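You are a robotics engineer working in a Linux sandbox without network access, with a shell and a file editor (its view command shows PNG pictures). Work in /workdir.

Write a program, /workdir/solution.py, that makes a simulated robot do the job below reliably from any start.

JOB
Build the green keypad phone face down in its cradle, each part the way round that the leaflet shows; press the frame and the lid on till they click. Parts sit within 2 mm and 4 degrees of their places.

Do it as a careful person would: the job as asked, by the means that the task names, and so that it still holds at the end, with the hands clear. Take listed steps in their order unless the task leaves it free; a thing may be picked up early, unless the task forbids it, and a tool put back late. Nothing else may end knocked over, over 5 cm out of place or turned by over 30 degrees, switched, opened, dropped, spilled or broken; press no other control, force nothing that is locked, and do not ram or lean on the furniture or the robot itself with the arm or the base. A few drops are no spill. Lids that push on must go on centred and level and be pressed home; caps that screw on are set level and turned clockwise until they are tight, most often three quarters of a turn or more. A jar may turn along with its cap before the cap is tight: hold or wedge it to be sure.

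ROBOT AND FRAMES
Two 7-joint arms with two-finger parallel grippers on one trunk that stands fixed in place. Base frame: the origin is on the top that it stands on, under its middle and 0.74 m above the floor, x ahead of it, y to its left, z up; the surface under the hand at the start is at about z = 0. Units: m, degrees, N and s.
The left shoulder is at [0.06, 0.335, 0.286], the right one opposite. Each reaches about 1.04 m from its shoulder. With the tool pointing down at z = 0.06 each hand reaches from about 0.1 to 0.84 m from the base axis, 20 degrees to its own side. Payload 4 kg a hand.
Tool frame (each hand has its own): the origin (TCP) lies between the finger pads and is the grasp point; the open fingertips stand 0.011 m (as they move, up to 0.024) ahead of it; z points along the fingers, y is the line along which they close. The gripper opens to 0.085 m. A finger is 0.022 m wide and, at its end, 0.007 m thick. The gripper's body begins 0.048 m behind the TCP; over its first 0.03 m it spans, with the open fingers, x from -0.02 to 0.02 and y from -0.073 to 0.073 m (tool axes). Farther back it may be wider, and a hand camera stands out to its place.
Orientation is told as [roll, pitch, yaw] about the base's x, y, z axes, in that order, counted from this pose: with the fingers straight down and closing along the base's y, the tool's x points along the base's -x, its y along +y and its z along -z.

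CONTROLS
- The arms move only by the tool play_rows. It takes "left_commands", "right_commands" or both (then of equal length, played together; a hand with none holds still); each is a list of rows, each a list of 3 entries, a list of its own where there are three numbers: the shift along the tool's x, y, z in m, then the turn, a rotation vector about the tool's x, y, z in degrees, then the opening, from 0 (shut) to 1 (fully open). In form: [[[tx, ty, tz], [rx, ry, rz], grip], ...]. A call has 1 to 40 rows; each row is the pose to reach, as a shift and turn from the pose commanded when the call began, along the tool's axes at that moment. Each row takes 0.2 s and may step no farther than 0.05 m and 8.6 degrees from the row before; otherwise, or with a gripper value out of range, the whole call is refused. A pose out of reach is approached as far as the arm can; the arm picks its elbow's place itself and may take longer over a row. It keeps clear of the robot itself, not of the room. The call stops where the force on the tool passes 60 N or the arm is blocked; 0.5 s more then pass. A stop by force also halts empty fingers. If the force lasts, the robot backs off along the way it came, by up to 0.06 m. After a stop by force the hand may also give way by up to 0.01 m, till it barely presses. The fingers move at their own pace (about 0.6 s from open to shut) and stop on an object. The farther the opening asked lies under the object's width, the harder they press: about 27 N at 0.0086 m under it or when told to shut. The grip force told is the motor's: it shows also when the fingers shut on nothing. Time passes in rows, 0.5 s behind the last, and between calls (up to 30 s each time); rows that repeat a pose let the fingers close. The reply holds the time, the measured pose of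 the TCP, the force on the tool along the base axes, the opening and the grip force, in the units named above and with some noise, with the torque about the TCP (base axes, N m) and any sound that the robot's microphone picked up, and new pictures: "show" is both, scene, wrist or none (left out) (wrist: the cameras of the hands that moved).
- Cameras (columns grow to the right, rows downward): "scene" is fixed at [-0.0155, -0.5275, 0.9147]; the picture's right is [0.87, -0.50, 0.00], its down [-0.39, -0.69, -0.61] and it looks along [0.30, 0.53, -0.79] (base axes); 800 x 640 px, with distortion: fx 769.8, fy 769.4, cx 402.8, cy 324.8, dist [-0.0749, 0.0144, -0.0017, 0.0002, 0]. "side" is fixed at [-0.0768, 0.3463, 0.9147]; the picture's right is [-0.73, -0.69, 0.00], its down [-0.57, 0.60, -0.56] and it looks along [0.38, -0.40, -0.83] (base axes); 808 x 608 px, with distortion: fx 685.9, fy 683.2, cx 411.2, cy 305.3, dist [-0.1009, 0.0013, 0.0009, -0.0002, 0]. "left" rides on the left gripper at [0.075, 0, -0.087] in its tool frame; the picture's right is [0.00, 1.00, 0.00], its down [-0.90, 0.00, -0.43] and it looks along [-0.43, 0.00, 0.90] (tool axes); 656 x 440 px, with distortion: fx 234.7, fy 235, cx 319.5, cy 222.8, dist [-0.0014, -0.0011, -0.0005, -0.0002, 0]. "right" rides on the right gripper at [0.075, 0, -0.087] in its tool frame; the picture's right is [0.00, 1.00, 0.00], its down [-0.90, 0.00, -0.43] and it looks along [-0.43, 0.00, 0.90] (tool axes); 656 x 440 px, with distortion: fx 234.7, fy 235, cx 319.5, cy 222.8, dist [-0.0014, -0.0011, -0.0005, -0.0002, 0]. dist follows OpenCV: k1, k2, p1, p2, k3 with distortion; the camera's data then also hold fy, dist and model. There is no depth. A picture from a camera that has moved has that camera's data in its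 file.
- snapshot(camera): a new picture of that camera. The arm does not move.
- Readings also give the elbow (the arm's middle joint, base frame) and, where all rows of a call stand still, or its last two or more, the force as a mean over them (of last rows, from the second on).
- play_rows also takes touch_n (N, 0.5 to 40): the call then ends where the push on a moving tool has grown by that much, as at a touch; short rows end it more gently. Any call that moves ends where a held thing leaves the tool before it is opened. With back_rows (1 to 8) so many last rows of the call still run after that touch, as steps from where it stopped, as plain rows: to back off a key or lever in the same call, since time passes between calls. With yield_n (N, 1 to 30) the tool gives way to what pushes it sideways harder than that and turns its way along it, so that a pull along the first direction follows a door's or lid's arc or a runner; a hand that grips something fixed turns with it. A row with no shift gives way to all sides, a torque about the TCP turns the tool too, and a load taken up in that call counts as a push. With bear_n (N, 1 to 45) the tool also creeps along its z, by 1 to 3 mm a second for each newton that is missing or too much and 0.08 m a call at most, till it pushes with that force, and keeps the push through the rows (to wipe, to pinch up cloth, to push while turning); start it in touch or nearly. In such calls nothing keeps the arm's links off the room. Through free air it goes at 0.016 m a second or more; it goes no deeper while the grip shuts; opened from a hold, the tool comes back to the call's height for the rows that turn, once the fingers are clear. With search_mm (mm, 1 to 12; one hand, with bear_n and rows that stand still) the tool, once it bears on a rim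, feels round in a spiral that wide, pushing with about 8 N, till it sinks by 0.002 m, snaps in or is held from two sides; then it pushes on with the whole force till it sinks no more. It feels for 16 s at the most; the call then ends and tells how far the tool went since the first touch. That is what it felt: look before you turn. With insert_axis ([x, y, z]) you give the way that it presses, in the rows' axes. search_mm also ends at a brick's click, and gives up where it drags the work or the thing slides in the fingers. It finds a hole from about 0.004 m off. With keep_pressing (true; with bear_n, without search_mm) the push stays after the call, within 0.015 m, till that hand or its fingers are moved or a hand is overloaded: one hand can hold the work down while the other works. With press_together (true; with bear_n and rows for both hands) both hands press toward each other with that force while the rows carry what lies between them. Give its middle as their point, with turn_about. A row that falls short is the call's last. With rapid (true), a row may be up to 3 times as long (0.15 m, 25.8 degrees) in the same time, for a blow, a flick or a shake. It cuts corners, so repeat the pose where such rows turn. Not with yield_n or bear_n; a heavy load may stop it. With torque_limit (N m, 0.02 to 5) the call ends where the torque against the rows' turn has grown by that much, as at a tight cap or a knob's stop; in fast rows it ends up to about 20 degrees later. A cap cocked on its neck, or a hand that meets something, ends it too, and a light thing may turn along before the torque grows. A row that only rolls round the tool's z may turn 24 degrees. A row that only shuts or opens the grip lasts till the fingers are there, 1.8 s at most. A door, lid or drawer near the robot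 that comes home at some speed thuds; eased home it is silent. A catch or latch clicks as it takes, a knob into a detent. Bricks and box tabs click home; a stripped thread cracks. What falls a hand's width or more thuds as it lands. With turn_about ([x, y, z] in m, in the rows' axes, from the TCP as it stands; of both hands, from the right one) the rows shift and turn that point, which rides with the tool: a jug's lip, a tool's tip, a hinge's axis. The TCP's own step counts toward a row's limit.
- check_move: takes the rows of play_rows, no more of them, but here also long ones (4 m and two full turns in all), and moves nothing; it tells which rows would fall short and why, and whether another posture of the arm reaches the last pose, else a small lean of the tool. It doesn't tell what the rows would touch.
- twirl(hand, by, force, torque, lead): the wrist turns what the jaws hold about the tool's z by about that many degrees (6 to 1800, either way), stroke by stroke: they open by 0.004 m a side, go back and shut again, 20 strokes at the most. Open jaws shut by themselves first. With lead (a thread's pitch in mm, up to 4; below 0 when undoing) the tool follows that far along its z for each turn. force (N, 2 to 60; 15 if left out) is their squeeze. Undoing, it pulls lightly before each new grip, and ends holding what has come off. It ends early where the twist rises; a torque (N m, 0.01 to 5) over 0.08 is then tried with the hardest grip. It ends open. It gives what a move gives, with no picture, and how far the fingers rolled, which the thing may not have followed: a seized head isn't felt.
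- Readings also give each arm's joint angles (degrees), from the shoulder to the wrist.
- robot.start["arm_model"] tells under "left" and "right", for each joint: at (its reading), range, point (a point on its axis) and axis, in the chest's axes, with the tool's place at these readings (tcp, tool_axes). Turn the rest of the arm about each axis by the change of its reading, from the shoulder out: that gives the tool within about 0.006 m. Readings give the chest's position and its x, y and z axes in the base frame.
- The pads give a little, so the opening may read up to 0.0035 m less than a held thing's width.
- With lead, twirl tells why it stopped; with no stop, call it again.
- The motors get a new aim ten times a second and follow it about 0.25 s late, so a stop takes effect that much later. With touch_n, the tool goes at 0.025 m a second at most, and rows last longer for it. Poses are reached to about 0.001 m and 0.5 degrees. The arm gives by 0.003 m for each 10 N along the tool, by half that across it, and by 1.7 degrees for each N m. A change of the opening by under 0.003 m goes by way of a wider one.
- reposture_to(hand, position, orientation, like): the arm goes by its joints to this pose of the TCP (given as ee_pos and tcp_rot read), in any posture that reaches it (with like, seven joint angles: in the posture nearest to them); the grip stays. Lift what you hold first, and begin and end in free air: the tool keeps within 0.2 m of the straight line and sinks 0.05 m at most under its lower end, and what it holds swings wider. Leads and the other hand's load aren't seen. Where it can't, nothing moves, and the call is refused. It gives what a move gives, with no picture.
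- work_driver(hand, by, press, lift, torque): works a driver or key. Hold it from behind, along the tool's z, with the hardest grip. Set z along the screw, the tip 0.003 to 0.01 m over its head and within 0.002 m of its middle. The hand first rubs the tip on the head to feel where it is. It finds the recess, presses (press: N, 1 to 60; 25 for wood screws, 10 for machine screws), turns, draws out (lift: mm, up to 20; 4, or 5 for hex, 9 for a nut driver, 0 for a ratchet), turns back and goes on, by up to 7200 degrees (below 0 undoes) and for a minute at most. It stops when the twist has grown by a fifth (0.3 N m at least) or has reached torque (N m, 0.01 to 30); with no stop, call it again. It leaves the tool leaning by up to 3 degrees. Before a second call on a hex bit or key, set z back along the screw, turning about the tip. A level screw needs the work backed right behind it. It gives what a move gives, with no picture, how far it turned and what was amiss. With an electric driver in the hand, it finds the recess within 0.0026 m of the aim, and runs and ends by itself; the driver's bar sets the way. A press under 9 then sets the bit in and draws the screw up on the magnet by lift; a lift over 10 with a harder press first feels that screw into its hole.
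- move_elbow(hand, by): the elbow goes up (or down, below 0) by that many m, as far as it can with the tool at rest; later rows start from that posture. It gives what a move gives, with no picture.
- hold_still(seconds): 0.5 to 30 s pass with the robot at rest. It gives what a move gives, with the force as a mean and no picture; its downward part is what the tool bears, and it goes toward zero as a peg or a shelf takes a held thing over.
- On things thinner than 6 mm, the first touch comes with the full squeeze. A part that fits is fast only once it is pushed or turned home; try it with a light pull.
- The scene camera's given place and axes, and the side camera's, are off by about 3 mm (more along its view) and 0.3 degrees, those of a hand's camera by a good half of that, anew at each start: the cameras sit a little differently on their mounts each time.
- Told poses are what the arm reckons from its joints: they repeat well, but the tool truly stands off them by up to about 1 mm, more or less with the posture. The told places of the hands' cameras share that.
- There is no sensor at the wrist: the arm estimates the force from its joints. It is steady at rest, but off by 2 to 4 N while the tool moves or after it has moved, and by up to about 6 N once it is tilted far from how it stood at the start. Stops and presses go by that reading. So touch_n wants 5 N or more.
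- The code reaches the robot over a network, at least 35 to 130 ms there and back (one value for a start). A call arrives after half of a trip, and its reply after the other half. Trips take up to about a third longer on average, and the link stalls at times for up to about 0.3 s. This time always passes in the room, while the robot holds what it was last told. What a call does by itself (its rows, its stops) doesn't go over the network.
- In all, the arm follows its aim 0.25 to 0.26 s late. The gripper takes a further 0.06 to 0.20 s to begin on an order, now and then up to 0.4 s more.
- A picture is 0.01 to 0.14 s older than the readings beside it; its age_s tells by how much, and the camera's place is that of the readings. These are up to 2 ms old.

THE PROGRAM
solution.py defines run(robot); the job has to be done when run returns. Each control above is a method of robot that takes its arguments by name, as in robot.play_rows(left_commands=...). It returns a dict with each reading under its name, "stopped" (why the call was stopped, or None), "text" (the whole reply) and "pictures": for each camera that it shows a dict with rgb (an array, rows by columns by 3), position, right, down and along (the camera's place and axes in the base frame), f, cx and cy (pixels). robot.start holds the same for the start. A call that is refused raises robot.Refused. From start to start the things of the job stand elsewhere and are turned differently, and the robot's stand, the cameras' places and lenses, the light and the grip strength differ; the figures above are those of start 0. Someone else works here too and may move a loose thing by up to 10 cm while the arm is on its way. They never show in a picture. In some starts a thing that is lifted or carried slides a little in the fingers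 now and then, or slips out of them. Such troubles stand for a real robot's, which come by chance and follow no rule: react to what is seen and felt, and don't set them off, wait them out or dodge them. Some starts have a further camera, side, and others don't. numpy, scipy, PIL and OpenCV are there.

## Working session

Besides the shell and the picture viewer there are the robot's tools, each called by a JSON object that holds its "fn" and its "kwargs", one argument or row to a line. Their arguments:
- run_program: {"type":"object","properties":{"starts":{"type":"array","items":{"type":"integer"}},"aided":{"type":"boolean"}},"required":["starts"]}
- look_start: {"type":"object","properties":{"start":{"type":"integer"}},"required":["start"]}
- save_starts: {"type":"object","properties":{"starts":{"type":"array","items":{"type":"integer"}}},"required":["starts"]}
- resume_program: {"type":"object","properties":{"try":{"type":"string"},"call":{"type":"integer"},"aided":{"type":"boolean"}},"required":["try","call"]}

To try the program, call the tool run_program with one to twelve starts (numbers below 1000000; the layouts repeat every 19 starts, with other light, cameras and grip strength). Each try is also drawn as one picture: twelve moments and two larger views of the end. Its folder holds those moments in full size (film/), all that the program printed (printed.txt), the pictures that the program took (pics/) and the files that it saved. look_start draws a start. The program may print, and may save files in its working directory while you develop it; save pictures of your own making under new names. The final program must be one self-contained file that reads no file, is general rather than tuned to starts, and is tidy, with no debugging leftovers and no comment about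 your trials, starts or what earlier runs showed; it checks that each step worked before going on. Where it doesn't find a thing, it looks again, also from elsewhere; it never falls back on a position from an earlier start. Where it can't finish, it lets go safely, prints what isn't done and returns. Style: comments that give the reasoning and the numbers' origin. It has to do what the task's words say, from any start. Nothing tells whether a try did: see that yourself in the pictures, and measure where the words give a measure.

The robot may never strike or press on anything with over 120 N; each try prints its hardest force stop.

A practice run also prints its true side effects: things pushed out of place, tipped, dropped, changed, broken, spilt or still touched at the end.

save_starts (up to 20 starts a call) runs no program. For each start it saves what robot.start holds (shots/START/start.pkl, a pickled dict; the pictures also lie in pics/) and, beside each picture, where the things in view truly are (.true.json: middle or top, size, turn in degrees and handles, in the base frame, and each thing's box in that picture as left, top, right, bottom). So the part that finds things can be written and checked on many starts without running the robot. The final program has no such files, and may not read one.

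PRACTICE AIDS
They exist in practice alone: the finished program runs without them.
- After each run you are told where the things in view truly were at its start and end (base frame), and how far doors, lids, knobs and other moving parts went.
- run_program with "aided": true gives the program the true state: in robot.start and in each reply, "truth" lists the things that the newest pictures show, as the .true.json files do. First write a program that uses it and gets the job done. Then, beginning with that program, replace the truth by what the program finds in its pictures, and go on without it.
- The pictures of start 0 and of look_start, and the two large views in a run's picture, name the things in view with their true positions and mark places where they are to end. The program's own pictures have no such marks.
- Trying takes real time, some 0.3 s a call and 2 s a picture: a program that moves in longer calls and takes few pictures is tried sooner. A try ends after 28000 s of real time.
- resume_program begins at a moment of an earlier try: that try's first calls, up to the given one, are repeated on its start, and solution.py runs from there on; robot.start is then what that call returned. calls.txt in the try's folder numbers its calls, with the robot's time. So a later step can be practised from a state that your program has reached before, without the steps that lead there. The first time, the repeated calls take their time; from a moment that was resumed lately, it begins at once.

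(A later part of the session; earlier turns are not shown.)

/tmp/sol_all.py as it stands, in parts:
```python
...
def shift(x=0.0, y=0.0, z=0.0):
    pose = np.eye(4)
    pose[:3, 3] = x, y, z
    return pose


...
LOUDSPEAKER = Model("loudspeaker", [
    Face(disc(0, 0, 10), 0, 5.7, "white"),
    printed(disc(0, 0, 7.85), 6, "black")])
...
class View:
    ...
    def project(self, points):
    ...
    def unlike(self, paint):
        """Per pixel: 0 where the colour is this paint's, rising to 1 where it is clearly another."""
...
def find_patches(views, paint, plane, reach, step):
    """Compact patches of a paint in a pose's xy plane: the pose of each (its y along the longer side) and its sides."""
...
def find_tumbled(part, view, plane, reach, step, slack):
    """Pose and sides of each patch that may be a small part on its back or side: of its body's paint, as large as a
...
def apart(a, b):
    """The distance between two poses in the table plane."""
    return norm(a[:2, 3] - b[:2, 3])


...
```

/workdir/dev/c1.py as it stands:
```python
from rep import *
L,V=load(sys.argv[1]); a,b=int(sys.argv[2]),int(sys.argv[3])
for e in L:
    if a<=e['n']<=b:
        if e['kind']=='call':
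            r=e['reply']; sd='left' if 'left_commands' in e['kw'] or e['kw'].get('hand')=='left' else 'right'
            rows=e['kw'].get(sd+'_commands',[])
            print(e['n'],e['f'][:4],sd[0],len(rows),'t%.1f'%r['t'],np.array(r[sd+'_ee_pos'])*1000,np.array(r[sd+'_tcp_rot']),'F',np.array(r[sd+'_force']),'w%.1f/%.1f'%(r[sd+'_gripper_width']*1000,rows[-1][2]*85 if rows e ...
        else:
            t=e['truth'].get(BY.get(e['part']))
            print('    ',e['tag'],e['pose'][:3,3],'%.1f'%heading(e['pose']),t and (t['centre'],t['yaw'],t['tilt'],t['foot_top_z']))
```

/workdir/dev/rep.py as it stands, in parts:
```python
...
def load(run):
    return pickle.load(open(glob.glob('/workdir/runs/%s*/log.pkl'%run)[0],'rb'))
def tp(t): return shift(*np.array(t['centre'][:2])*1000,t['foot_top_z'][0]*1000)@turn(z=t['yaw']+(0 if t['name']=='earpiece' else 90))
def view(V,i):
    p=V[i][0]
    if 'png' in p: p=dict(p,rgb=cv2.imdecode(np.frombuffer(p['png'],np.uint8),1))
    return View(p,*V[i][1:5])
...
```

View /workdir/out/a.png

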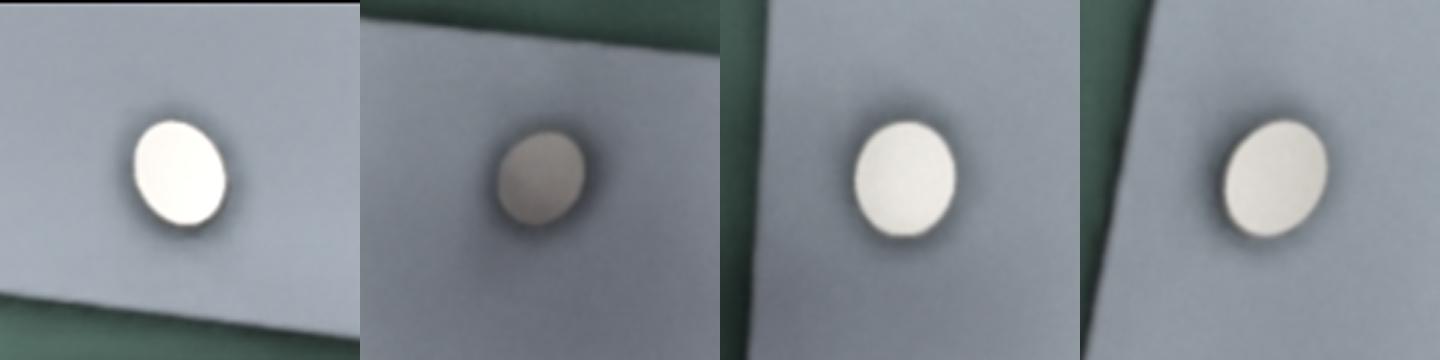

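```bash
cd /workdir/dev && python - <<'E'
from rep import *
L,V=load('029_start6')
e=[e for e in L if e['kind']=='note' and e['n']==2308][0]
t=e['truth']['round loudspeaker']; T=tp(t)
for i in range(462,472):
    v=view(V,i); px=v.project(T[:3,3]+(0,0,6))
    print(i,v.camera[:3,3],px)
    if 0<px[0]<656 and 0<px[1]<440:
        print('  col',[c[int(px[1]),int(px[0])] for c in v.colour], v.unlike('white')[int(px[1]),int(px[0])])
        print('  patches',[(p[:3,3],s,l) for p,s,l in find_patches([v],'white',shift(270,v.camera[1,3],10),260,0.8) if apart(p,T)<40])
        print('  tumbled',[(p[:3,3],s,l) for p,s,l in find_tumbled(LOUDSPEAKER,v,shift(270,v.camera[1,3],10),260,0.8,6)])
E
```

```text
462 [451.2 36.7 123.4] [397.2 166.7]
  col [np.float32(5.259133), np.float32(0.015303612), np.float32(-0.033747673)] 0.0
  patches [(array([375.2, -6.9, 10.0]), np.float64(20.8), np.float64(20.8))]
  tumbled []
463 [357.1 285.7 209.2] [44.3 -1537.0]
464 [356.4 155.9 208.7] [193.5 -300.5]
465 [356.1 24.9 208.0] [236.6 57.8]
  col [np.float32(5.6155915), np.float32(0.017114162), np.float32(-0.02772808)] 0.0
  patches [(array([377.4, -6.9, 10.0]), np.float64(21.164675903320315), np.float64(21.73036041259766))]
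  tumbled []
466 [355.5 -404.6 211.4] [18533.7 -144775.4]
467 [356.9 -275.9 211.3] [547.7 -1112.6]
468 [356.9 -144.5 211.4] [433.0 -205.8]
469 [356.8 -14.6 211.7] [396.0 96.5]
  col [np.float32(4.943439), np.float32(0.03307867), np.float32(-0.032682896)] 0.0
  patches [(array([376.4, -4.6, 10.0]), np.float64(20.0), np.float64(20.8))]
  tumbled []
470 [370.3 5.1 165.1] [339.1 96.5]
  col [np.float32(5.5239263), np.float32(0.011329651), np.float32(-0.031613827)] 0.0
  patches [(array([376.8, -6.5, 10.0]), np.float64(20.8), np.float64(20.8))]
  tumbled []
471 [369.9 55.3 165.2] [427.9 95.9]
  col [np.float32(5.4405613), np.float32(0.008825302), np.float32(-0.03265047)] 0.0
  patches [(array([377.6, -7.5, 10.0]), np.float64(20.8), np.float64(20.8))]
  tumbled []
```

```bash
cd /workdir/dev && python rep.py 029_start6 camera 2>/dev/null | awk '$1>900' | head -70
```

```text
== 029_start6
923 r survey  camera 0.00 0.00 [1.1 0.5 2.0 0.0 0.0 -3.0] z 8-14 t180
927 r measure camera 0.33 0.49 [0.1 -8.5 -5.1 0.0 -0.0 0.2] z 8-14 t180
927 r measure camera 0.26 0.23 [113.5 -42.0 -0.5 0.0 0.1 -0.7] z 8-14 t180
929 r outline camera 11.20 11.20 [-0.4 -0.5 0.0 0.0 0.0 -3.0] z 8-14 t180
936 r grabbed camera 11.10 11.50 [-0.4 0.5 0.0 0.0 0.0 -0.0] z 8-16 t176
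946 r turned  camera 0.00 0.00 [-0.9 1.4 0.0 0.0 0.0 -0.0] z 0-6 t180
950 r measure camera 0.43 0.27 [-0.5 -11.6 3.0 -0.0 -0.0 -0.3] z 0-6 t180
950 r measure camera 0.39 0.29 [0.2 -10.5 3.7 0.0 -0.0 8.0] z 0-6 t180
952 r outline camera 11.60 11.20 [-0.0 0.1 0.0 0.0 0.0 -0.0] z 0-6 t180
959 r grabbed camera 11.10 10.70 [-0.0 0.1 0.0 0.0 0.0 -0.0] z 0-6 t180
967 r turned  camera 0.00 0.00 [0.1 0.4 0.0 0.0 0.0 -0.0] z 0-6 t180
971 r measure camera 0.41 0.33 [0.3 -10.8 -0.3 -0.0 0.0 2.4] z 0-6 t180
971 r measure camera 0.39 0.27 [0.8 -11.8 1.9 -0.0 0.0 6.7] z 0-6 t180
973 r outline camera 11.60 11.60 [-0.4 -0.5 0.0 0.0 0.0 -0.0] z 0-6 t180
981 r grabbed camera 11.10 13.70 [-0.4 -0.5 0.0 0.0 0.0 1.0] z 0-6 t180
989 r turned  camera 0.00 0.00 [0.1 0.4 0.0 0.0 0.0 0.0] z 0-6 t180
993 r measure camera 0.41 0.35 [0.1 -9.5 -2.4 -0.0 -0.0 1.0] z 0-6 t180
993 r measure camera 0.38 0.36 [0.6 -8.4 -1.5 -0.0 0.0 6.6] z 0-6 t180
995 r outline camera 12.00 11.60 [-0.0 0.1 0.0 0.0 0.0 -0.0] z 0-6 t180
1003 r grabbed camera 10.70 13.20 [-0.0 -0.9 0.0 0.0 0.0 -0.0] z 0-6 t180
1011 r turned  camera 0.00 0.00 [0.1 0.4 0.0 0.0 0.0 0.0] z 0-6 t180
1017 r measure camera 0.41 0.25 [1.4 -13.4 7.2 -0.0 0.0 4.6] z 0-6 t180
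1017 r measure camera 0.39 0.11 [1.8 2.2 13.1 -0.0 -0.0 -22.5] z 0-6 t180
1019 r outline camera 12.00 11.20 [0.2 -0.3 0.0 0.0 0.0 -0.0] z 0-6 t180
1026 r grabbed camera 10.70 10.60 [0.2 0.7 0.0 0.0 0.0 -0.0] z 0-6 t180
1034 r turned  camera 0.00 0.00 [0.1 0.4 0.0 0.0 0.0 -0.0] z 0-6 t180
1040 r measure camera 0.41 0.29 [0.7 -8.0 -2.2 0.0 -0.0 2.5] z 0-6 t180
1040 r measure camera 0.38 0.31 [1.3 -11.7 4.6 -0.0 -0.0 6.8] z 0-6 t180
1042 r outline camera 12.00 11.20 [-0.2 -0.7 0.0 0.0 0.0 -0.0] z 0-6 t180
1050 r grabbed camera 10.70 12.20 [-0.2 0.3 0.0 0.0 0.0 1.0] z 0-6 t180
1058 r turned  camera 0.00 0.00 [-0.9 1.4 0.0 0.0 0.0 -0.0] z 0-6 t180
1062 r measure camera 0.44 0.17 [1.0 8.5 2.5 -0.0 -0.0 -17.0] z 0-6 t180
1062 r measure camera 0.39 0.14 [-0.8 2.6 13.1 -0.0 0.0 7.4] z 0-6 t180
1064 r outline camera 11.60 11.60 [0.6 -0.3 0.0 0.0 0.0 -0.0] z 0-6 t180
1072 r grabbed camera 10.70 13.40 [0.6 -0.3 0.0 0.0 0.0 -0.0] z 0-6 t180
1080 r turned  camera 0.00 0.00 [-0.9 0.4 0.0 0.0 0.0 0.0] z 0-6 t180
1084 r measure camera 0.41 0.16 [0.6 8.2 1.9 -0.0 -0.0 -19.0] z 0-6 t180
1084 r measure camera 0.39 0.29 [-77.8 -3.1 -1.5 -0.0 -0.0 -21.4] z 0-6 t180
1086 r outline camera 12.00 11.60 [-0.0 0.3 0.0 0.0 0.0 -0.0] z 0-6 t180
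1094 r grabbed camera 10.70 12.60 [-0.0 0.3 0.0 0.0 0.0 -0.0] z 0-6 t180
1103 r turned  camera 0.00 0.00 [0.1 1.4 0.0 0.0 0.0 0.0] z 0-7 t180
1109 r measure camera 0.41 0.28 [1.1 -9.2 -0.0 -0.0 -0.0 10.2] z 0-7 t180
1109 r measure camera 0.40 0.36 [0.7 -7.5 -1.0 -0.0 0.0 8.1] z 0-7 t180
1111 r outline camera 11.60 11.60 [0.2 -0.5 0.0 0.0 0.0 -0.0] z 0-7 t180
1121 r grabbed camera 11.10 12.90 [0.2 0.5 0.0 0.0 0.0 -0.0] z 0-6 t180
1133 r turned  camera 0.00 0.00 [-1.9 0.4 -1.0 0.0 0.0 -0.0] z 1-7 t179
1137 r measure camera 0.41 0.26 [0.6 -10.6 -1.0 0.0 0.0 0.7] z 1-7 t179
1137 r measure camera 0.39 0.37 [0.6 -8.3 -1.8 -0.0 0.0 5.6] z 1-7 t179
1139 r outline camera 11.60 11.20 [-0.2 -0.1 -1.0 0.0 0.0 -0.0] z 1-7 t179
1147 r grabbed camera 10.70 13.50 [-0.2 -0.1 0.0 0.0 0.0 -0.0] z 0-7 t180
1155 r turned  camera 0.00 0.00 [-0.9 0.4 0.0 0.0 0.0 -0.0] z 0-6 t180
1159 r measure camera 0.41 0.48 [-0.1 0.0 0.1 0.0 0.0 0.5] z 0-6 t180
1159 r measure camera 0.37 0.35 [0.0 -7.2 -5.7 0.0 -0.0 2.0] z 0-6 t180
1161 r outline camera 12.00 11.60 [-0.4 0.3 0.0 0.0 0.0 -0.0] z 0-6 t180
1169 r grabbed camera 10.70 12.50 [-0.4 -0.7 0.0 0.0 0.0 -0.0] z 0-6 t180
1178 r turned  camera 0.00 0.00 [0.1 0.4 0.0 0.0 0.0 0.0] z 0-6 t180
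1184 r measure camera 0.41 0.30 [0.5 -9.8 1.0 0.0 -0.0 1.6] z 0-6 t180
1184 r measure camera 0.40 0.38 [0.5 -7.8 -3.4 -0.0 0.0 3.3] z 0-6 t180
1186 r outline camera 11.60 11.60 [-0.0 -0.1 0.0 0.0 0.0 -0.0] z 0-6 t180
1194 r grabbed camera 11.10 14.00 [-0.1 0.9 0.0 0.0 0.0 1.0] z 0-6 t180
1202 r turned  camera 0.00 0.00 [-0.9 0.4 -1.0 0.0 0.0 0.0] z 1-7 t179
1207 r measure camera 0.42 0.36 [0.4 -9.0 -4.6 0.0 -0.0 -0.6] z 1-7 t179
1207 r measure camera 0.39 0.30 [0.8 -10.2 -2.1 0.0 0.0 1.7] z 1-7 t179
1209 r outline camera 11.60 11.60 [-0.4 -0.3 -1.0 0.0 0.0 -0.0] z 1-7 t179
1217 r grabbed camera 10.70 12.50 [-0.4 -1.3 0.0 0.0 0.0 -0.0] z 0-6 t180
1225 r turned  camera 0.00 0.00 [0.1 0.4 -1.0 0.0 0.0 -0.0] z 1-7 t180
1229 r measure camera 0.42 0.22 [1.2 -12.0 3.7 -0.0 0.0 6.7] z 1-7 t180
1229 r measure camera 0.39 0.27 [1.0 -10.6 2.3 -0.0 0.0 8.0] z 1-7 t180
1231 r outline camera 11.60 11.60 [0.4 -0.5 -1.0 0.0 0.0 -0.0] z 1-7 t180
```

```bash
cd /workdir/dev && python c1.py 029_start6 952 990; python - <<'E'
from rep import *
L,V=load('029_start6')
for e in L:
    if e['kind']=='call' and 952<=e['n']<=990 and 'square camera' in e['truth']: print(e['n'],e['truth']['square camera'])
E
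```

```text
     outline [411.0 160.9 0.0] 180.0 ([0.411, 0.161, 0.003], -180.0, 180, [0.0, 0.006])
953 play r 18 t1287.5 [390.9 161.5 62.1] [0.0 0.2 -46.9] F [-1.2 -0.9 -1.3] w19.6/19.6 0.0  
954 play r 7 t1289.5 [410.9 160.8 49.3] [0.2 0.3 -0.3] F [-0.6 -1.2 -0.7] w19.6/19.6 0.1  
955 play r 21 t1294.5 [410.4 160.9 23.8] [0.1 0.3 -0.4] F [-0.3 -1.3 -0.3] w20.0/19.6 0.1 stopped in row 21 (right hand): the force on the tool change 
956 play r 1 t1295.3 [410.2 160.9 24.6] [0.2 0.3 -0.4] F [-1.3 -2.0 -1.1] w19.6/19.6 0.0  
957 play r 2 t1296.3 [410.2 161.0 24.6] [0.2 0.3 -0.4] F [-0.9 -2.0 -0.9] w15.5/16.1 0.1  
958 play r 2 t1297.8 [410.2 161.0 24.6] [0.2 0.3 -0.4] F [-0.6 -2.2 -1.0] w12.9/12.6 0.0  
959 play r 2 t1298.8 [410.2 161.0 24.6] [0.2 0.3 -0.4] F [-0.6 -2.0 -0.8] w11.1/9.1 10.7  
     grabbed [411.0 160.9 0.0] 180.0 ([0.411, 0.161, 0.003], 180.0, 180, [0.0, 0.006])
960 play r 8 t1301.0 [410.4 161.0 62.6] [0.2 0.3 -0.4] F [-0.7 -0.7 -1.7] w11.1/9.1 10.5  
961 play r 12 t1304.0 [410.3 160.2 63.4] [0.1 -0.1 -89.6] F [-1.4 -2.5 -0.4] w11.1/9.1 11.1  
962 play r 1 t1304.8 [409.7 160.2 62.0] [0.1 -0.1 -89.6] F [0.0 -2.5 -1.8] w11.1/9.1 10.5  
963 play r 3 t1306.0 [410.2 160.3 38.8] [0.1 -0.2 -89.6] F [-1.1 -1.3 -0.1] w11.1/9.1 10.1  
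964 play r 21 t1310.7 [410.2 160.9 24.4] [0.1 -0.1 -89.6] F [-1.1 -1.1 1.5] w11.1/9.1 10.7 stopped in row 20 (right hand): the force on the tool change 
965 play r 1 t1311.5 [409.8 160.2 25.3] [0.1 -0.1 -89.6] F [-1.4 -1.6 -0.2] w11.1/9.1 10.2  
966 play r 2 t1312.7 [409.9 160.4 25.3] [0.1 -0.1 -89.6] F [-0.5 -2.1 0.4] w15.5/15.1 0.0  
967 play r 4 t1314.2 [409.8 160.3 63.3] [0.1 -0.1 -89.6] F [-1.5 -1.5 -2.2] w15.5/15.1 0.1  
     turned [409.6 160.1 0.0] 90.0 ([0.41, 0.16, 0.003], 90.0, 180, [0.0, 0.006])
968 play r 13 t1317.5 [409.1 109.9 62.1] [-0.3 0.2 179.7] F [-0.8 -1.2 -0.7] w85.1/85.0 0.1  
970 play r 2 t1318.7 [408.9 159.8 61.2] [-0.1 0.0 179.9] F [-0.8 -2.6 0.1] w85.1/85.0 0.0  
     measure [420.8 160.3 -0.3] 92.4 ([0.41, 0.16, 0.003], 90.0, 180, [0.0, 0.006])
     measure [421.8 160.8 1.9] 96.7 ([0.41, 0.16, 0.003], 90.0, 180, [0.0, 0.006])
972 play r 4 t1320.8 [333.7 160.1 44.5] [-0.2 0.1 179.9] F [-1.5 -1.9 -0.8] w85.1/85.0 0.1  
     outline [410.4 160.5 0.0] 180.0 ([0.41, 0.16, 0.003], 90.0, 180, [0.0, 0.006])
974 play r 18 t1325.2 [390.3 160.5 62.4] [0.2 0.2 -47.0] F [-1.7 -1.0 -0.1] w20.0/19.6 0.1  
975 play r 7 t1327.2 [410.2 160.2 49.9] [-0.1 -0.2 -0.2] F [-1.1 -2.0 -0.4] w20.0/19.6 0.0  
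976 play r 21 t1332.2 [410.3 159.9 23.5] [-0.1 -0.2 -0.3] F [-1.1 -1.1 -0.2] w20.0/19.6 0.1 stopped in row 21 (right hand): the force on the tool change 
977 play r 1 t1333.0 [410.0 160.1 24.5] [0.0 -0.2 -0.3] F [-1.4 -2.1 -1.6] w20.0/19.6 0.0  
978 play r 2 t1334.0 [410.0 160.2 24.5] [0.0 -0.2 -0.3] F [-1.2 -1.7 -2.5] w15.9/16.1 0.0  
979 play r 2 t1335.0 [410.0 160.1 24.5] [0.0 -0.2 -0.3] F [-0.5 -1.6 -2.5] w13.3/12.6 0.1  
980 play r 2 t1336.5 [410.1 160.1 24.5] [0.0 -0.2 -0.3] F [-0.7 -1.4 -2.3] w11.1/9.1 3.7  
981 play r 2 t1338.2 [410.1 160.1 24.5] [-0.1 -0.2 -0.3] F [-1.4 -1.5 -1.7] w11.1/5.6 13.7  
     grabbed [410.4 160.5 0.0] 180.0 ([0.41, 0.16, 0.003], 89.0, 180, [0.0, 0.006])
982 play r 8 t1340.4 [410.9 159.2 62.6] [0.0 -0.3 -0.3] F [-1.5 -1.5 -2.2] w11.1/5.6 13.0  
983 play r 12 t1343.5 [409.6 159.8 63.2] [-0.3 0.3 -89.9] F [-0.6 -1.7 -1.0] w11.1/5.6 13.5  
984 play r 1 t1344.3 [409.9 159.5 63.2] [-0.3 0.3 -89.8] F [-0.9 -2.0 -1.6] w11.1/5.6 14.5  
985 play r 3 t1345.5 [409.5 159.4 39.3] [-0.3 0.2 -89.8] F [-1.2 -0.2 -0.6] w11.1/5.6 13.9  
986 play r 21 t1350.5 [410.1 160.1 24.5] [-0.3 0.2 -89.8] F [-1.4 -1.9 1.0] w10.7/5.6 13.5 stopped in row 21 (right hand): the force on the tool change 
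987 play r 1 t1351.2 [409.9 159.4 25.5] [-0.3 0.3 -89.8] F [-0.4 -0.8 -0.6] w10.7/5.6 13.6  
988 play r 2 t1352.5 [409.7 159.6 25.3] [-0.3 0.3 -89.8] F [0.0 -1.1 0.1] w14.4/14.7 0.0  
989 play r 4 t1354.0 [409.1 159.9 63.7] [-0.2 0.3 -89.8] F [-0.5 -0.4 -1.5] w14.4/14.7 0.1  
     turned [409.6 160.1 0.0] 90.0 ([0.41, 0.16, 0.003], 0.0, 180, [0.0, 0.006])
990 play r 13 t1357.4 [409.1 109.3 61.3] [-0.2 0.2 -180.0] F [-0.3 -0.9 -1.9] w85.1/85.0 0.1  
953 ([0.411, 0.161, 0.003], -180.0, 180, [0.0, 0.006])
954 ([0.411, 0.161, 0.003], -180.0, 180, [0.0, 0.006])
955 ([0.411, 0.161, 0.003], -180.0, 180, [0.0, 0.006])
956 ([0.411, 0.161, 0.003], -180.0, 180, [0.0, 0.006])
957 ([0.411, 0.161, 0.003], -180.0, 180, [0.0, 0.006])
958 ([0.411, 0.161, 0.003], -180.0, 180, [0.0, 0.006])
959 ([0.411, 0.161, 0.003], 180.0, 180, [0.0, 0.006])
960 ([0.411, 0.161, 0.041], 180.0, 180, [0.038, 0.045])
961 ([0.411, 0.16, 0.042], 91.0, 180, [0.039, 0.045])
962 ([0.411, 0.16, 0.041], 91.0, 180, [0.038, 0.044])
963 ([0.411, 0.16, 0.018], 91.0, 180, [0.014, 0.021])
964 ([0.411, 0.161, 0.003], 91.0, 180, [0.0, 0.006])
965 ([0.41, 0.16, 0.004], 91.0, 180, [0.001, 0.007])
966 ([0.41, 0.16, 0.003], 90.0, 180, [0.0, 0.006])
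967 ([0.41, 0.16, 0.003], 90.0, 180, [0.0, 0.006])
968 ([0.41, 0.16, 0.003], 90.0, 180, [0.0, 0.006])
970 ([0.41, 0.16, 0.003], 90.0, 180, [0.0, 0.006])
972 ([0.41, 0.16, 0.003], 90.0, 180, [0.0, 0.006])
974 ([0.41, 0.16, 0.003], 90.0, 180, [0.0, 0.006])
975 ([0.41, 0.16, 0.003], 90.0, 180, [0.0, 0.006])
976 ([0.41, 0.16, 0.003], 90.0, 180, [0.0, 0.006])
977 ([0.41, 0.16, 0.003], 90.0, 180, [0.0, 0.006])
978 ([0.41, 0.16, 0.003], 90.0, 180, [0.0, 0.006])
979 ([0.41, 0.16, 0.003], 90.0, 180, [0.0, 0.006])
980 ([0.41, 0.16, 0.003], 89.0, 180, [0.0, 0.006])
981 ([0.41, 0.16, 0.003], 89.0, 180, [0.0, 0.006])
982 ([0.411, 0.159, 0.041], 89.0, 180, [0.038, 0.044])
983 ([0.41, 0.16, 0.042], 0.0, 179, [0.039, 0.045])
984 ([0.41, 0.16, 0.042], 0.0, 179, [0.039, 0.045])
985 ([0.41, 0.16, 0.018], 0.0, 179, [0.015, 0.022])
986 ([0.411, 0.161, 0.003], 0.0, 179, [0.0, 0.007])
987 ([0.41, 0.16, 0.004], 0.0, 179, [0.001, 0.008])
988 ([0.41, 0.16, 0.003], 0.0, 180, [0.0, 0.006])
989 ([0.41, 0.16, 0.003], 0.0, 180, [0.0, 0.006])
990 ([0.41, 0.16, 0.003], 0.0, 180, [0.0, 0.006])
```

```bash
cd /workdir/runs/029_start3 && ls | head -20; ls pics | wc -l; ls pics | head -8; head -5 calls.txt | cut -c1-300; grep -n "" calls.txt | sed -n '640,660p' | cut -c1-220
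```

```text
calls.txt
film
film.png
log.pkl
pics
printed.txt
solution.py
1800
000_left.json
000_left.png
000_right.json
000_right.png
000_scene.json
000_scene.png
000_side.json
000_side.png
1 4.2 s play_rows
2 7.8 s play_rows
3 8.7 s move_elbow
4 11.9 s play_rows
5 12.0 s snapshot
640:640 1282.3 s play_rows
641:641 1283.5 s play_rows
642:642 1283.6 s snapshot
643:643 1284.4 s play_rows
644:644 1287.8 s play_rows
645:645 1289.5 s play_rows
646:646 1290.6 s play_rows
647:647 1292.7 s play_rows
648:648 1294.3 s play_rows
649:649 1294.5 s snapshot
650:650 1296.7 s play_rows
651:651 1297.9 s play_rows
652:652 1299.1 s play_rows
653:653 1299.2 s snapshot
654:654 1300.4 s play_rows
655:655 1301.1 s play_rows
656:656 1305.3 s play_rows
657:657 1306.7 s play_rows
658:658 1307.7 s play_rows
659:659 1308.7 s play_rows
660:660 1308.8 s snapshot
```

```bash
cd /workdir/dev && python - <<'E'
import pickle,io,sys
# try to salvage the note list from the truncated pickle
class U(pickle._Unpickler): pass
f=open('/workdir/runs/029_start3/log.pkl','rb')
import os; print(os.path.getsize(f.name))
E
ls /workdir/runs/029_start3/pics | sed -n '400,420p'; ls /workdir/runs/029_start3/film
```

```text
598468684
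168_right.png
1705_right.json
1705_right.png
1707_right.json
1707_right.png
1709_right.json
1709_right.png
170_right.json
170_right.png
1725_right.json
1725_right.png
1727_right.json
1727_right.png
1729_right.json
1729_right.png
1747_right.json
1747_right.png
1749_right.json
1749_right.png
174_right.json
174_right.png
00_0s.png
01_89s.png
02_203s.png
03_412s.png
04_794s.png
05_1103s.png
06_1670s.png
07_2277s.png
08_2949s.png
09_3444s.png
10_4023s.png
11_4691s.png
```

```bash
cd /workdir/dev && cat > salv.py <<'E'
import pickle,sys
f=open(sys.argv[1],'rb')
u=pickle._Unpickler(f)
class Stop(Exception): pass
orig=u.read if hasattr(u,'read') else None
import numpy as np
# stop once the first list is complete: the second element begins with EMPTY_LIST at stack depth 1
d=dict(pickle._Unpickler.dispatch)
def el(self):
    if not self.metastack and len(self.stack)==1 and isinstance(self.stack[0],list) and len(self.stack[0])>100: raise Stop
    self.append([])
d[pickle.EMPTY_LIST[0]]=el
u.dispatch=d
try: u.load()
except Stop: pass
L=u.stack[0]; print(len(L)); f.close()
pickle.dump((L,[]),open(sys.argv[1],'wb'))
E
python salv.py /workdir/runs/029_start3/log.pkl && python rep.py 029_start3 earp 2>/dev/null | grep -v "survey.*z 15-18" | head -50
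```

```text
3108
== 029_start3
639 r measure rpiece 0.06 1.00 [0.2 0.8 1.1 0.0 -0.2 0.5] z 15-18 t0
642 r last    rpiece 0.00 1.00 [0.5 0.6 1.1 -0.0 -0.1 0.5] z 15-18 t0
644 r ground  rpiece -8.45 0.00 [0.5 0.6 1.1 -0.0 -0.1 0.5] z 15-18 t0
647 r closed  rpiece 9.20 16.10 [0.5 0.6 -0.3 -0.0 -0.0 -0.3] z 15-20 t3
649 r held    rpiece 0.00 1.00 [0.4 1.0 0.9 -0.1 0.1 -0.5] z 39-43 t3 in tool [0.2 -0.1 22.9]
653 r drop    rpiece 0.00 0.00 [35.1 -37.0 49.7 12.6 19.5 -65.6] z 0-3 t180
653 r trouble rpiece 0.00 0.00 [-38.2 44.6 71.1 88.2 134.7 -16.9] z 0-3 t180
683 l survey  rpiece 0.00 0.00 [27.8 -37.8 10.0 0.0 0.0 -66.0] z 0-3 t180
688 l measure rpiece 0.65 0.31 [16.5 -53.9 16.6 -0.0 -0.0 -74.5] z 0-3 t180
688 l measure rpiece 0.30 0.60 [35.2 -39.0 18.0 -0.0 -0.0 53.9] z 0-3 t180
691 l survey  rpiece 0.00 0.00 [3.0 0.2 10.0 0.0 0.0 -87.8] z 0-3 t180
695 l measure rpiece 0.59 0.15 [-3.7 7.0 3.1 0.0 -0.0 -69.5] z 0-3 t180
695 l measure rpiece 0.36 0.50 [41.5 -50.3 5.9 -0.0 -0.0 60.8] z 0-3 t180
698 l outline rpiece 16.80 8.80 [-0.1 0.9 0.0 0.0 0.0 -87.8] z 0-3 t180
701 l outline rpiece 17.77 9.34 [0.1 1.2 0.0 0.0 0.0 89.8] z 0-3 t180
733 r grabbed rpiece 0.00 32.90 [3.7 0.6 0.0 0.0 0.0 89.8] z 0-3 t180
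733 r trouble rpiece 0.00 0.00 [-3.8 -8.2 27.2 127.2 -127.2 -0.2] z 0-3 t180
739 r measure rpiece 0.58 0.38 [-1.2 8.2 37.1 0.0 0.0 -72.7] z 0-3 t180
739 r measure rpiece 0.33 0.62 [50.0 -44.8 15.3 -0.0 -0.0 0.4] z 0-3 t180
741 r outline rpiece 18.40 9.60 [1.2 -0.4 0.0 0.0 0.0 89.8] z 0-3 t180
743 r outline rpiece 18.00 9.20 [-1.6 0.4 0.0 0.0 0.0 89.8] z 0-3 t180
753 r grabbed rpiece 0.00 32.90 [3.0 -0.8 0.0 0.0 0.0 -87.2] z 0-3 t180
753 r trouble rpiece 0.00 0.00 [-3.4 8.4 27.2 124.2 130.2 0.3] z 0-3 t180
759 r measure rpiece 0.59 0.33 [1.8 5.6 41.5 0.0 0.1 -67.7] z 0-3 t180
759 r measure rpiece 0.37 0.62 [56.4 -51.2 -0.6 -0.0 -0.0 23.4] z 0-3 t180
761 r outline rpiece 17.60 9.60 [-0.8 0.3 0.0 0.0 0.0 -87.2] z 0-3 t180
765 r dragged rpiece 15.00 0.00 [-0.2 0.5 0.0 0.0 0.0 -87.2] z 0-3 t180
772 r measure rpiece 0.60 0.40 [6.5 14.8 31.2 -0.0 -0.0 -64.1] z 0-3 t180
772 r measure rpiece 0.30 0.67 [39.2 -59.0 2.9 0.0 -0.0 57.7] z 0-3 t180
776 r measure rpiece 0.43 0.55 [43.6 -55.0 23.3 0.0 -0.0 53.0] z 0-3 t180
776 r measure rpiece 0.39 0.00 [-24.9 170.9 20.0 0.0 0.0 -84.8] z 0-3 t180
800 l survey  rpiece 0.00 0.00 [3.4 1.3 10.0 0.0 0.0 -89.6] z 0-3 t180
805 l measure rpiece 0.61 0.00 [-4.8 -4.1 0.0 0.0 0.0 82.9] z 0-3 t180
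805 l measure rpiece 0.31 0.60 [31.7 -47.0 19.8 -0.0 -0.0 57.5] z 0-3 t180
807 l outline rpiece 16.40 8.80 [-0.6 0.6 0.0 0.0 0.0 -89.6] z 0-3 t180
809 l outline rpiece 17.60 9.20 [0.4 -0.2 0.0 0.0 0.0 -89.6] z 0-3 t180
824 r grabbed rpiece 0.00 33.00 [4.1 0.1 0.0 0.0 0.0 89.4] z 0-3 t180
824 r trouble rpiece 0.00 0.00 [-5.5 -7.4 26.9 126.4 -128.0 -0.1] z 0-3 t180
830 r measure rpiece 0.59 0.24 [0.1 18.7 23.8 -0.0 -0.1 -60.9] z 0-3 t180
830 r measure rpiece 0.32 0.60 [35.8 -49.5 17.7 -0.0 -0.0 55.9] z 0-3 t180
832 r outline rpiece 18.00 9.60 [1.1 0.0 0.0 0.0 0.0 89.4] z 0-3 t180
834 r outline rpiece 18.40 8.80 [-0.9 0.2 0.0 0.0 0.0 89.4] z 0-3 t180
845 r grabbed rpiece 0.00 33.00 [-6.3 -0.2 0.0 0.0 0.0 89.4] z 0-3 t180
845 r trouble rpiece 0.00 0.00 [6.0 -0.7 27.2 126.9 -127.6 0.2] z 0-3 t180
853 r measure rpiece 0.60 0.29 [6.8 4.3 41.5 0.0 0.1 -56.1] z 0-3 t180
853 r measure rpiece 0.28 0.60 [28.6 -49.2 17.7 -0.0 -0.0 56.2] z 0-3 t180
855 r outline rpiece 18.00 9.60 [0.5 -0.3 0.0 0.0 0.0 89.4] z 0-3 t180
857 r outline rpiece 18.40 9.20 [-1.1 0.3 0.0 0.0 0.0 89.4] z 0-3 t180
861 r dragged rpiece 15.00 0.00 [-0.7 0.0 0.0 0.0 0.0 -89.6] z 0-3 t180
```

```bash
cd /workdir/dev && python c1.py 029_start3 743 754; rm -f ../out/a.png; python - <<'E'
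import cv2,numpy as np
a=[cv2.imread('/workdir/runs/029_start3/pics/%s.png'%n) for n in ('743_right','739_right')]
cv2.imwrite('/workdir/out/a.png',np.hstack(a))
E
```

```text
     outline [386.7 -4.9 0.0] 65.8 ([0.388, -0.006, 0.002], 156.0, 180, [0.0, 0.003])
744 play r 5 t1431.0 [389.4 2.6 49.3] [0.1 0.1 -114.2] F [-1.1 1.5 0.6] w25.5/26.0 0.1  
745 play r 20 t1435.6 [389.9 1.8 23.5] [0.1 0.1 -114.2] F [-0.7 0.3 1.6] w25.5/26.0 0.3 stopped in row 20 (right hand): the force on the tool change 
746 play r 1 t1436.4 [390.1 1.6 24.5] [0.1 0.2 -114.2] F [-0.5 1.0 -0.7] w25.5/26.0 0.1  
747 play r 2 t1437.3 [390.1 1.6 24.5] [0.1 0.2 -114.2] F [-0.2 1.0 -0.6] w22.8/22.5 0.0  
748 play r 2 t1438.3 [390.1 1.6 24.5] [0.1 0.2 -114.2] F [-0.2 0.7 -0.4] w18.7/19.0 0.1  
749 play r 2 t1440.1 [389.9 2.0 27.0] [0.2 0.2 -114.2] F [-0.1 -0.8 2.0] w15.3/15.5 0.1 stopped in row 2 (right hand): the held thing left the tool; 
750 play r 2 t1441.1 [389.9 2.0 27.1] [0.2 0.2 -114.3] F [0.1 0.0 1.3] w11.9/12.0 0.7  
751 play r 2 t1442.2 [389.8 2.0 27.2] [0.2 0.1 -114.3] F [-0.6 0.4 0.4] w8.8/8.5 0.0  
752 play r 2 t1443.7 [389.8 1.9 27.2] [0.2 0.1 -114.3] F [-0.8 0.2 0.6] w5.4/5.0 0.0  
753 play r 2 t1444.9 [389.8 2.0 27.2] [0.2 0.1 -114.3] F [-1.1 0.1 0.7] w0.0/1.5 32.9  
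     grabbed [386.7 -4.9 0.0] 65.8 ([0.389, -0.007, 0.002], 153.0, 180, [0.0, 0.003])
     trouble [389.8 2.0 27.2] -114.3 ([0.389, -0.007, 0.002], 153.0, 180, [0.0, 0.003])
754 play r 2 t1446.1 [389.8 2.0 27.2] [0.2 0.1 -114.3] F [-0.7 0.3 0.8] w6.1/6.0 0.1  [ WARN:0@0.006] global loadsave.cpp:275 findDecoder imread_('/workdir/runs/029_start3/pics/743_right.png'): can't open/read file: check file path/integrity
[ WARN:0@0.006] global loadsave.cpp:275 findDecoder imread_('/workdir/runs/029_start3/pics/739_right.png'): can't open/read file: check file path/integrity
Traceback (most recent call last):
  File "<stdin>", line 3, in <module>
cv2.error: OpenCV(4.12.0) :-1: error: (-5:Bad argument) in function 'imwrite'
> Overload resolution failed:
>  - img data type = object is not supported
>  - Expected Ptr<cv::UMat> for argument 'img'
```

View /workdir/out/a.png

```text
The path /workdir/out/a.png does not exist. Please provide a valid path.
```

```bash
cd /workdir/dev && ls ../runs/029_start3/pics | grep png | sort -n | sed -n '195,240p' | tr '\n' ' '; python c1.py 029_start3 722 734;  python c1.py 029_start3 836 846
```

```text
802_right.png 816_right.png 818_right.png 820_right.png 829_right.png 831_right.png 833_right.png 835_right.png 837_right.png 841_right.png 843_right.png 847_right.png 849_right.png 856_left.png 858_left.png 860_left.png 863_left.png 865_left.png 867_left.png 869_left.png 888_right.png 890_right.png 892_right.png 894_right.png 912_right.png 914_right.png 916_right.png 918_right.png 927_right.png 929_right.png 931_right.png 947_right.png 949_right.png 951_right.png 966_right.png 968_right.png 970_right.png 980_right.png 982_right.png 984_right.png 986_right.png 988_right.png 990_right.png 992_right.png 995_right.png 997_right.png 722 play r 4 t1401.7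 [339.8 -89.9 125.1] [-10.2 -0.3 -90.2] F [-0.2 1.4 0.7] w85.3/85.0 0.1  
724 play r 6 t1406.1 [395.6 -0.7 49.8] [0.1 0.0 -114.1] F [0.1 0.2 -0.1] w25.5/25.8 0.0  
725 play r 21 t1411.2 [395.0 -1.0 23.5] [0.1 0.0 -114.0] F [-1.7 1.1 0.0] w25.5/25.8 1.1 stopped in row 21 (right hand): the force on the tool change 
726 play r 1 t1411.9 [395.3 -0.9 24.5] [0.2 0.1 -114.0] F [-2.6 0.9 -1.2] w25.5/25.8 0.0  
727 play r 2 t1412.9 [395.3 -0.9 24.5] [0.2 0.1 -114.1] F [-2.7 0.9 -1.4] w22.4/22.3 0.0  
728 play r 2 t1413.9 [395.3 -0.9 24.5] [0.2 0.1 -114.1] F [-2.6 1.5 -1.6] w18.4/18.8 0.0  
729 play r 2 t1415.5 [395.8 0.0 27.1] [0.2 0.0 -114.0] F [-0.3 0.4 0.9] w15.6/15.3 0.0 stopped in row 2 (right hand): the held thing left the tool; 
730 play r 2 t1416.5 [395.8 0.1 27.2] [0.2 0.0 -114.0] F [-0.7 0.9 -0.4] w11.6/11.8 0.0  
731 play r 2 t1417.9 [395.8 0.0 27.3] [0.2 0.0 -114.0] F [-1.6 0.8 -0.7] w8.2/8.3 0.0  
732 play r 2 t1419.4 [395.8 0.0 27.2] [0.2 0.0 -114.0] F [-1.7 1.2 -0.8] w4.4/4.8 0.1  
733 play r 2 t1420.6 [395.8 0.0 27.2] [0.2 0.0 -114.0] F [-1.8 1.4 -0.2] w0.0/1.3 32.9  
     grabbed [392.6 -6.9 0.0] 65.8 ([0.389, -0.006, 0.002], 156.0, 180, [0.0, 0.003])
     trouble [395.8 0.0 27.2] -114.0 ([0.389, -0.006, 0.002], 156.0, 180, [0.0, 0.003])
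734 play r 2 t1421.8 [395.8 0.0 27.2] [0.2 0.0 -114.0] F [-1.9 1.5 0.0] w6.1/6.0 0.0  
836 play r 20 t1575.9 [399.2 0.2 23.3] [0.0 0.0 -116.2] F [-0.1 0.4 2.1] w26.9/26.4 0.4 stopped in row 20 (right hand): the force on the tool change 
837 play r 1 t1576.6 [399.5 0.5 24.5] [0.1 0.1 -116.2] F [0.1 -0.3 1.0] w26.9/26.4 0.1  
838 play r 2 t1577.6 [399.5 0.4 24.5] [0.1 0.1 -116.2] F [0.4 0.0 1.1] w22.4/22.9 0.0  
839 play r 2 t1578.6 [399.5 0.4 24.4] [0.1 0.1 -116.2] F [0.4 -0.3 1.4] w19.7/19.4 0.1  
840 play r 2 t1579.6 [399.7 0.6 25.7] [0.1 0.1 -116.2] F [0.5 0.3 4.1] w17.3/15.9 4.9  
841 play r 2 t1580.7 [399.9 1.4 27.2] [-0.2 0.1 -116.3] F [0.0 1.7 2.5] w12.2/12.4 0.1 stopped in row 2 (right hand): the held thing left the tool; 
842 play r 2 t1581.7 [400.0 1.4 27.3] [-0.1 0.1 -116.3] F [0.9 1.8 1.4] w9.2/8.9 0.4  
843 play r 2 t1582.7 [399.9 1.3 27.2] [-0.1 0.1 -116.3] F [0.8 2.5 0.9] w5.1/5.4 0.0  
844 play r 2 t1584.3 [399.9 1.3 27.3] [-0.1 0.1 -116.3] F [0.7 2.1 1.0] w2.7/1.9 0.0  
845 play r 2 t1585.3 [399.9 1.3 27.2] [-0.1 0.1 -116.3] F [0.7 2.1 0.8] w0.0/0.0 33.0  
     grabbed [399.2 0.6 0.0] 63.4 ([0.405, -0.002, 0.002], 154.0, 180, [0.0, 0.003])
     trouble [399.9 1.3 27.2] -116.3 ([0.405, -0.002, 0.002], 154.0, 180, [0.0, 0.003])
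846 play r 2 t1586.5 [399.9 1.3 27.2] [-0.1 0.1 -116.3] F [0.4 1.9 1.0] w6.1/6.0 0.1  
```

```bash
cd /workdir/dev && python rep.py 029_start3 shell 2>/dev/null | grep -v " base \| last " | head -64; python - <<'E'
from rep import *
L,V=load('029_start3')
e=[e for e in L if e['kind']=='note' and e['tag']=='dragged'][0]
for k,t in e['truth'].items(): print(k,t['centre'],t['size'],t['yaw'],t.get('tilt'),t['foot_top_z'])
E
```

```text
== 029_start3
22 l survey   shell 0.02 0.00 [-1.2 -0.8 0.0 0.0 0.0 2.0] z 15-24 t0
26 l measure  shell 0.02 0.75 [0.0 -0.3 0.6 -1.7 -0.7 -0.0] z 15-24 t0
31 l ground   shell -6.67 0.00 [0.1 0.4 0.6 -1.6 -0.4 0.1] z 15-23 t0
35 l closed   shell 50.30 5.10 [0.5 1.4 0.9 -1.5 -0.4 0.1] z 15-25 t2
35 l trouble  shell 0.00 0.00 [0.1 2.3 23.8 178.5 0.3 0.3] z 15-25 t2
43 l measure  shell 0.02 0.79 [0.0 0.7 -0.1 -0.1 -0.1 -0.2] z 15-24 t0
48 l ground   shell -7.24 0.00 [0.6 0.7 0.0 0.0 -0.3 -0.4] z 15-23 t0
51 l closed   shell 54.10 18.40 [0.3 -0.3 -0.2 0.1 -0.2 -0.5] z 15-24 t1
53 l held     shell 0.00 0.96 [0.7 0.9 0.6 1.6 -0.3 -0.1] z 39-48 t1 in tool [-16.4 0.0 18.6]
56 l drop     shell 0.00 0.00 [3.0 -0.1 39.7 0.8 -0.0 1.3] z 0-25 t16
56 l trouble  shell 0.00 0.00 [19.4 0.3 58.3 179.6 1.6 0.2] z 0-25 t16
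84 r survey   shell 0.00 0.00 [0.1 1.6 8.0 0.0 0.0 2.0] z 0-25 t16
90 r measure  shell 0.12 0.82 [0.2 1.4 8.7 15.3 1.2 0.7] z 0-25 t16
94 r measure  shell 0.11 0.82 [0.4 1.3 9.3 15.9 1.4 0.7] z 0-25 t16
98 r dragged  shell 15.00 0.00 [14.4 -0.1 9.3 15.9 1.4 0.7] z 0-22 t11
106 r measure  shell 0.09 0.85 [-0.2 0.3 9.4 14.5 1.7 0.1] z 0-26 t15
110 r measure  shell 0.07 0.89 [-0.6 0.3 9.2 14.2 2.1 0.1] z 0-26 t15
114 r dragged  shell 15.00 0.00 [14.4 -0.3 9.2 14.2 2.1 0.1] z 0-22 t11
122 r measure  shell 0.09 0.82 [0.2 0.5 9.0 14.1 1.6 1.0] z 0-25 t15
126 r measure  shell 0.08 0.86 [0.0 -0.1 9.4 14.7 1.5 1.1] z 0-25 t15
130 r dragged  shell 15.00 0.00 [14.0 -0.6 9.4 14.7 1.4 0.1] z 0-22 t11
138 r measure  shell 0.09 0.83 [0.2 1.3 8.9 14.9 1.9 0.2] z 0-25 t15
142 r measure  shell 0.08 0.84 [0.3 1.2 9.3 14.6 1.3 0.2] z 0-25 t15
147 r ground   shell 6.78 0.00 [0.5 1.2 8.9 14.7 1.6 0.1] z 0-25 t15
147 r trouble  shell 0.00 0.00 [-0.0 -2.9 34.9 -172.7 0.1 -5.5] z 0-25 t15
153 r measure  shell 0.07 0.77 [0.3 1.4 8.7 14.5 1.6 0.1] z 0-25 t15
157 r dragged  shell 15.00 0.00 [14.2 -0.1 8.7 14.5 1.6 0.1] z 0-22 t11
165 r measure  shell 0.09 0.84 [0.4 1.1 9.0 14.8 1.6 0.3] z 0-25 t15
169 r measure  shell 0.08 0.80 [0.0 1.2 8.8 15.1 1.4 0.3] z 0-25 t15
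173 r dragged  shell 15.00 0.00 [14.0 -0.3 8.8 15.1 1.4 0.3] z 0-22 t11
181 r measure  shell 0.10 0.80 [-0.1 0.0 9.1 15.2 1.1 0.3] z 0-25 t15
185 r measure  shell 0.09 0.85 [-0.7 0.5 8.8 14.7 1.4 0.3] z 0-25 t15
189 r dragged  shell 15.00 0.00 [14.3 -0.0 8.8 14.7 1.4 0.3] z 0-22 t11
197 r measure  shell 0.10 0.81 [0.8 0.6 9.9 16.0 1.1 0.5] z 0-25 t16
202 r measure  shell 0.09 0.82 [-0.1 1.4 8.9 15.3 1.4 0.5] z 0-25 t16
206 r dragged  shell 15.00 0.00 [13.9 -0.1 8.9 15.3 1.4 0.5] z 0-22 t11
214 r measure  shell 0.09 0.82 [-0.1 1.1 9.0 15.8 1.5 0.4] z 0-25 t16
218 r measure  shell 0.09 0.77 [-1.3 1.1 8.7 14.8 0.3 0.3] z 0-25 t16
223 r ground   shell 7.56 0.00 [-0.2 1.2 8.6 14.9 0.6 0.3] z 0-25 t16
223 r trouble  shell 0.00 0.00 [0.2 -2.5 34.3 -172.8 -0.6 0.8] z 0-25 t16
229 r measure  shell 0.09 0.83 [-0.2 1.4 8.7 15.1 1.5 0.3] z 0-25 t16
233 r dragged  shell 15.00 0.00 [14.7 -0.1 8.7 15.1 1.5 0.3] z 0-21 t11
241 r measure  shell 0.11 0.81 [0.1 1.3 8.8 15.3 0.7 0.1] z 0-25 t16
245 r measure  shell 0.10 0.84 [0.0 1.3 9.3 15.1 1.3 0.2] z 0-25 t16
249 r dragged  shell 15.00 0.00 [14.0 -0.1 9.3 15.1 1.3 0.2] z 0-21 t11
257 r measure  shell 0.11 0.79 [0.0 0.8 9.2 15.9 1.2 0.3] z 0-25 t16
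261 r measure  shell 0.10 0.81 [-0.1 1.1 9.0 15.7 0.5 0.2] z 0-25 t16
265 r dragged  shell 15.00 0.00 [13.8 -0.4 9.0 15.7 0.5 0.2] z 0-21 t11
273 r measure  shell 0.12 0.82 [-0.2 1.1 8.6 15.0 1.6 0.9] z 0-25 t16
277 r measure  shell 0.08 0.79 [0.0 0.9 8.8 14.5 1.5 0.9] z 0-25 t16
282 r ground   shell 6.50 0.00 [-0.1 0.9 8.8 14.6 1.7 1.0] z 0-25 t16
282 r trouble  shell 0.00 0.00 [-1.0 -2.3 34.7 -173.0 -0.9 -4.9] z 0-25 t16
288 r measure  shell 0.07 0.77 [-0.0 0.9 9.1 14.7 1.9 1.0] z 0-25 t16
292 r dragged  shell 15.00 0.00 [14.0 -0.5 9.1 14.7 1.8 0.0] z 0-21 t10
300 r measure  shell 0.09 0.81 [-0.5 1.0 8.7 14.7 1.7 0.9] z 0-25 t15
305 r measure  shell 0.08 0.84 [-0.6 1.2 8.7 14.7 0.9 0.9] z 0-25 t15
309 r dragged  shell 15.00 0.00 [14.4 -0.3 8.7 14.7 0.8 -0.1] z 0-21 t10
317 r measure  shell 0.20 0.91 [0.7 0.5 9.6 15.8 0.8 0.7] z 0-25 t15
321 r measure  shell 0.09 0.83 [0.2 1.0 9.0 15.2 0.5 0.8] z 0-25 t15
325 r dragged  shell 15.00 0.00 [14.2 -0.5 9.0 15.2 0.4 -0.2] z 0-21 t10
333 r measure  shell 0.20 0.96 [0.8 -0.1 9.3 16.3 1.5 0.6] z 0-25 t15
337 r measure  shell 0.07 0.82 [0.2 1.0 8.8 14.2 1.1 0.7] z 0-25 t15
341 r dragged  shell 15.00 0.00 [14.2 -0.5 8.8 14.2 1.0 -0.3] z 0-21 t10
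front shell [0.356, 0.151, 0.011] [0.054, 0.126, 0.008] -88.0 11 [0.0, 0.022]
rubber keypad [0.208, 0.276, 0.017] [0.044, 0.046, 0.003] -80.0 0 [0.015, 0.018]
small display [0.224, 0.183, 0.017] [0.04, 0.05, 0.003] -80.0 0 [0.015, 0.018]
earpiece [0.225, -0.113, 0.017] [0.018, 0.009, 0.003] -94.0 0 [0.015, 0.018]
logic board [0.348, 0.202, 0.025] [0.049, 0.121, 0.005] -80.0 28 [0.011, 0.038]
round loudspeaker [0.27, -0.116, 0.018] [0.02, 0.02, 0.006] -94.0 0 [0.015, 0.021]
square camera [0.266, -0.172, 0.018] [0.011, 0.011, 0.006] -94.0 0 [0.015, 0.021]
vibration motor [0.222, -0.169, 0.018] [0.007, 0.016, 0.006] -94.0 0 [0.015, 0.021]
slim battery [0.249, -0.053, 0.018] [0.038, 0.056, 0.006] -94.0 0 [0.015, 0.021]
middle frame [0.407, -0.06, 0.014] [0.054, 0.126, 0.012] -64.0 0 [0.008, 0.02]
battery lid [0.355, -0.217, 0.012] [0.054, 0.126, 0.009] 56.0 8 [0.0, 0.024]
front parts board [0.295, 0.244, 0.008] [0.19, 0.24, 0.015] -80.0 0 [0.0, 0.015]
keypad phone leaflet [0.617, 0.096, 0.133] [0.42, 0.193, 0.265] -87.0 0 [0.0, 0.265]
rear parts board [0.325, -0.116, 0.008] [0.19, 0.24, 0.015] -94.0 0 [0.0, 0.015]
red scrap tray [0.31, 0.545, 0.011] [0.11, 0.085, 0.022] -90.0 0 [0.0, 0.022]
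orange phone cover [0.35, 0.7, 0.031] [0.074, 0.156, 0.018] -90.0 0 [0.023, 0.04]
camera bracket [0.397, 0.7, 0.024] [0.062, 0.048, 0.006] -90.0 0 [0.021, 0.027]
new twin camera [0.397, 0.7, 0.022] [0.03, 0.016, 0.008] -90.0 0 [0.018, 0.026]
camera leaflet [0.609, 0.7, 0.133] [0.42, 0.193, 0.265] -90.0 0 [0.0, 0.265]
camera rest [0.3, 0.84, 0.008] [0.08, 0.07, 0.015] -90.0 0 [0.0, 0.015]
white phone screen [0.34, -0.615, 0.016] [0.124, 0.058, 0.003] -90.0 0 [0.015, 0.018]
pink phone body [0.24, -0.615, 0.019] [0.124, 0.058, 0.008] -90.0 0 [0.015, 0.023]
phone parts board [0.24, -0.615, 0.008] [0.15, 0.3, 0.015] -90.0 0 [0.0, 0.015]
black rubber pad [0.14, -0.615, 0.018] [0.124, 0.058, 0.005] -90.0 0 [0.015, 0.02]
```

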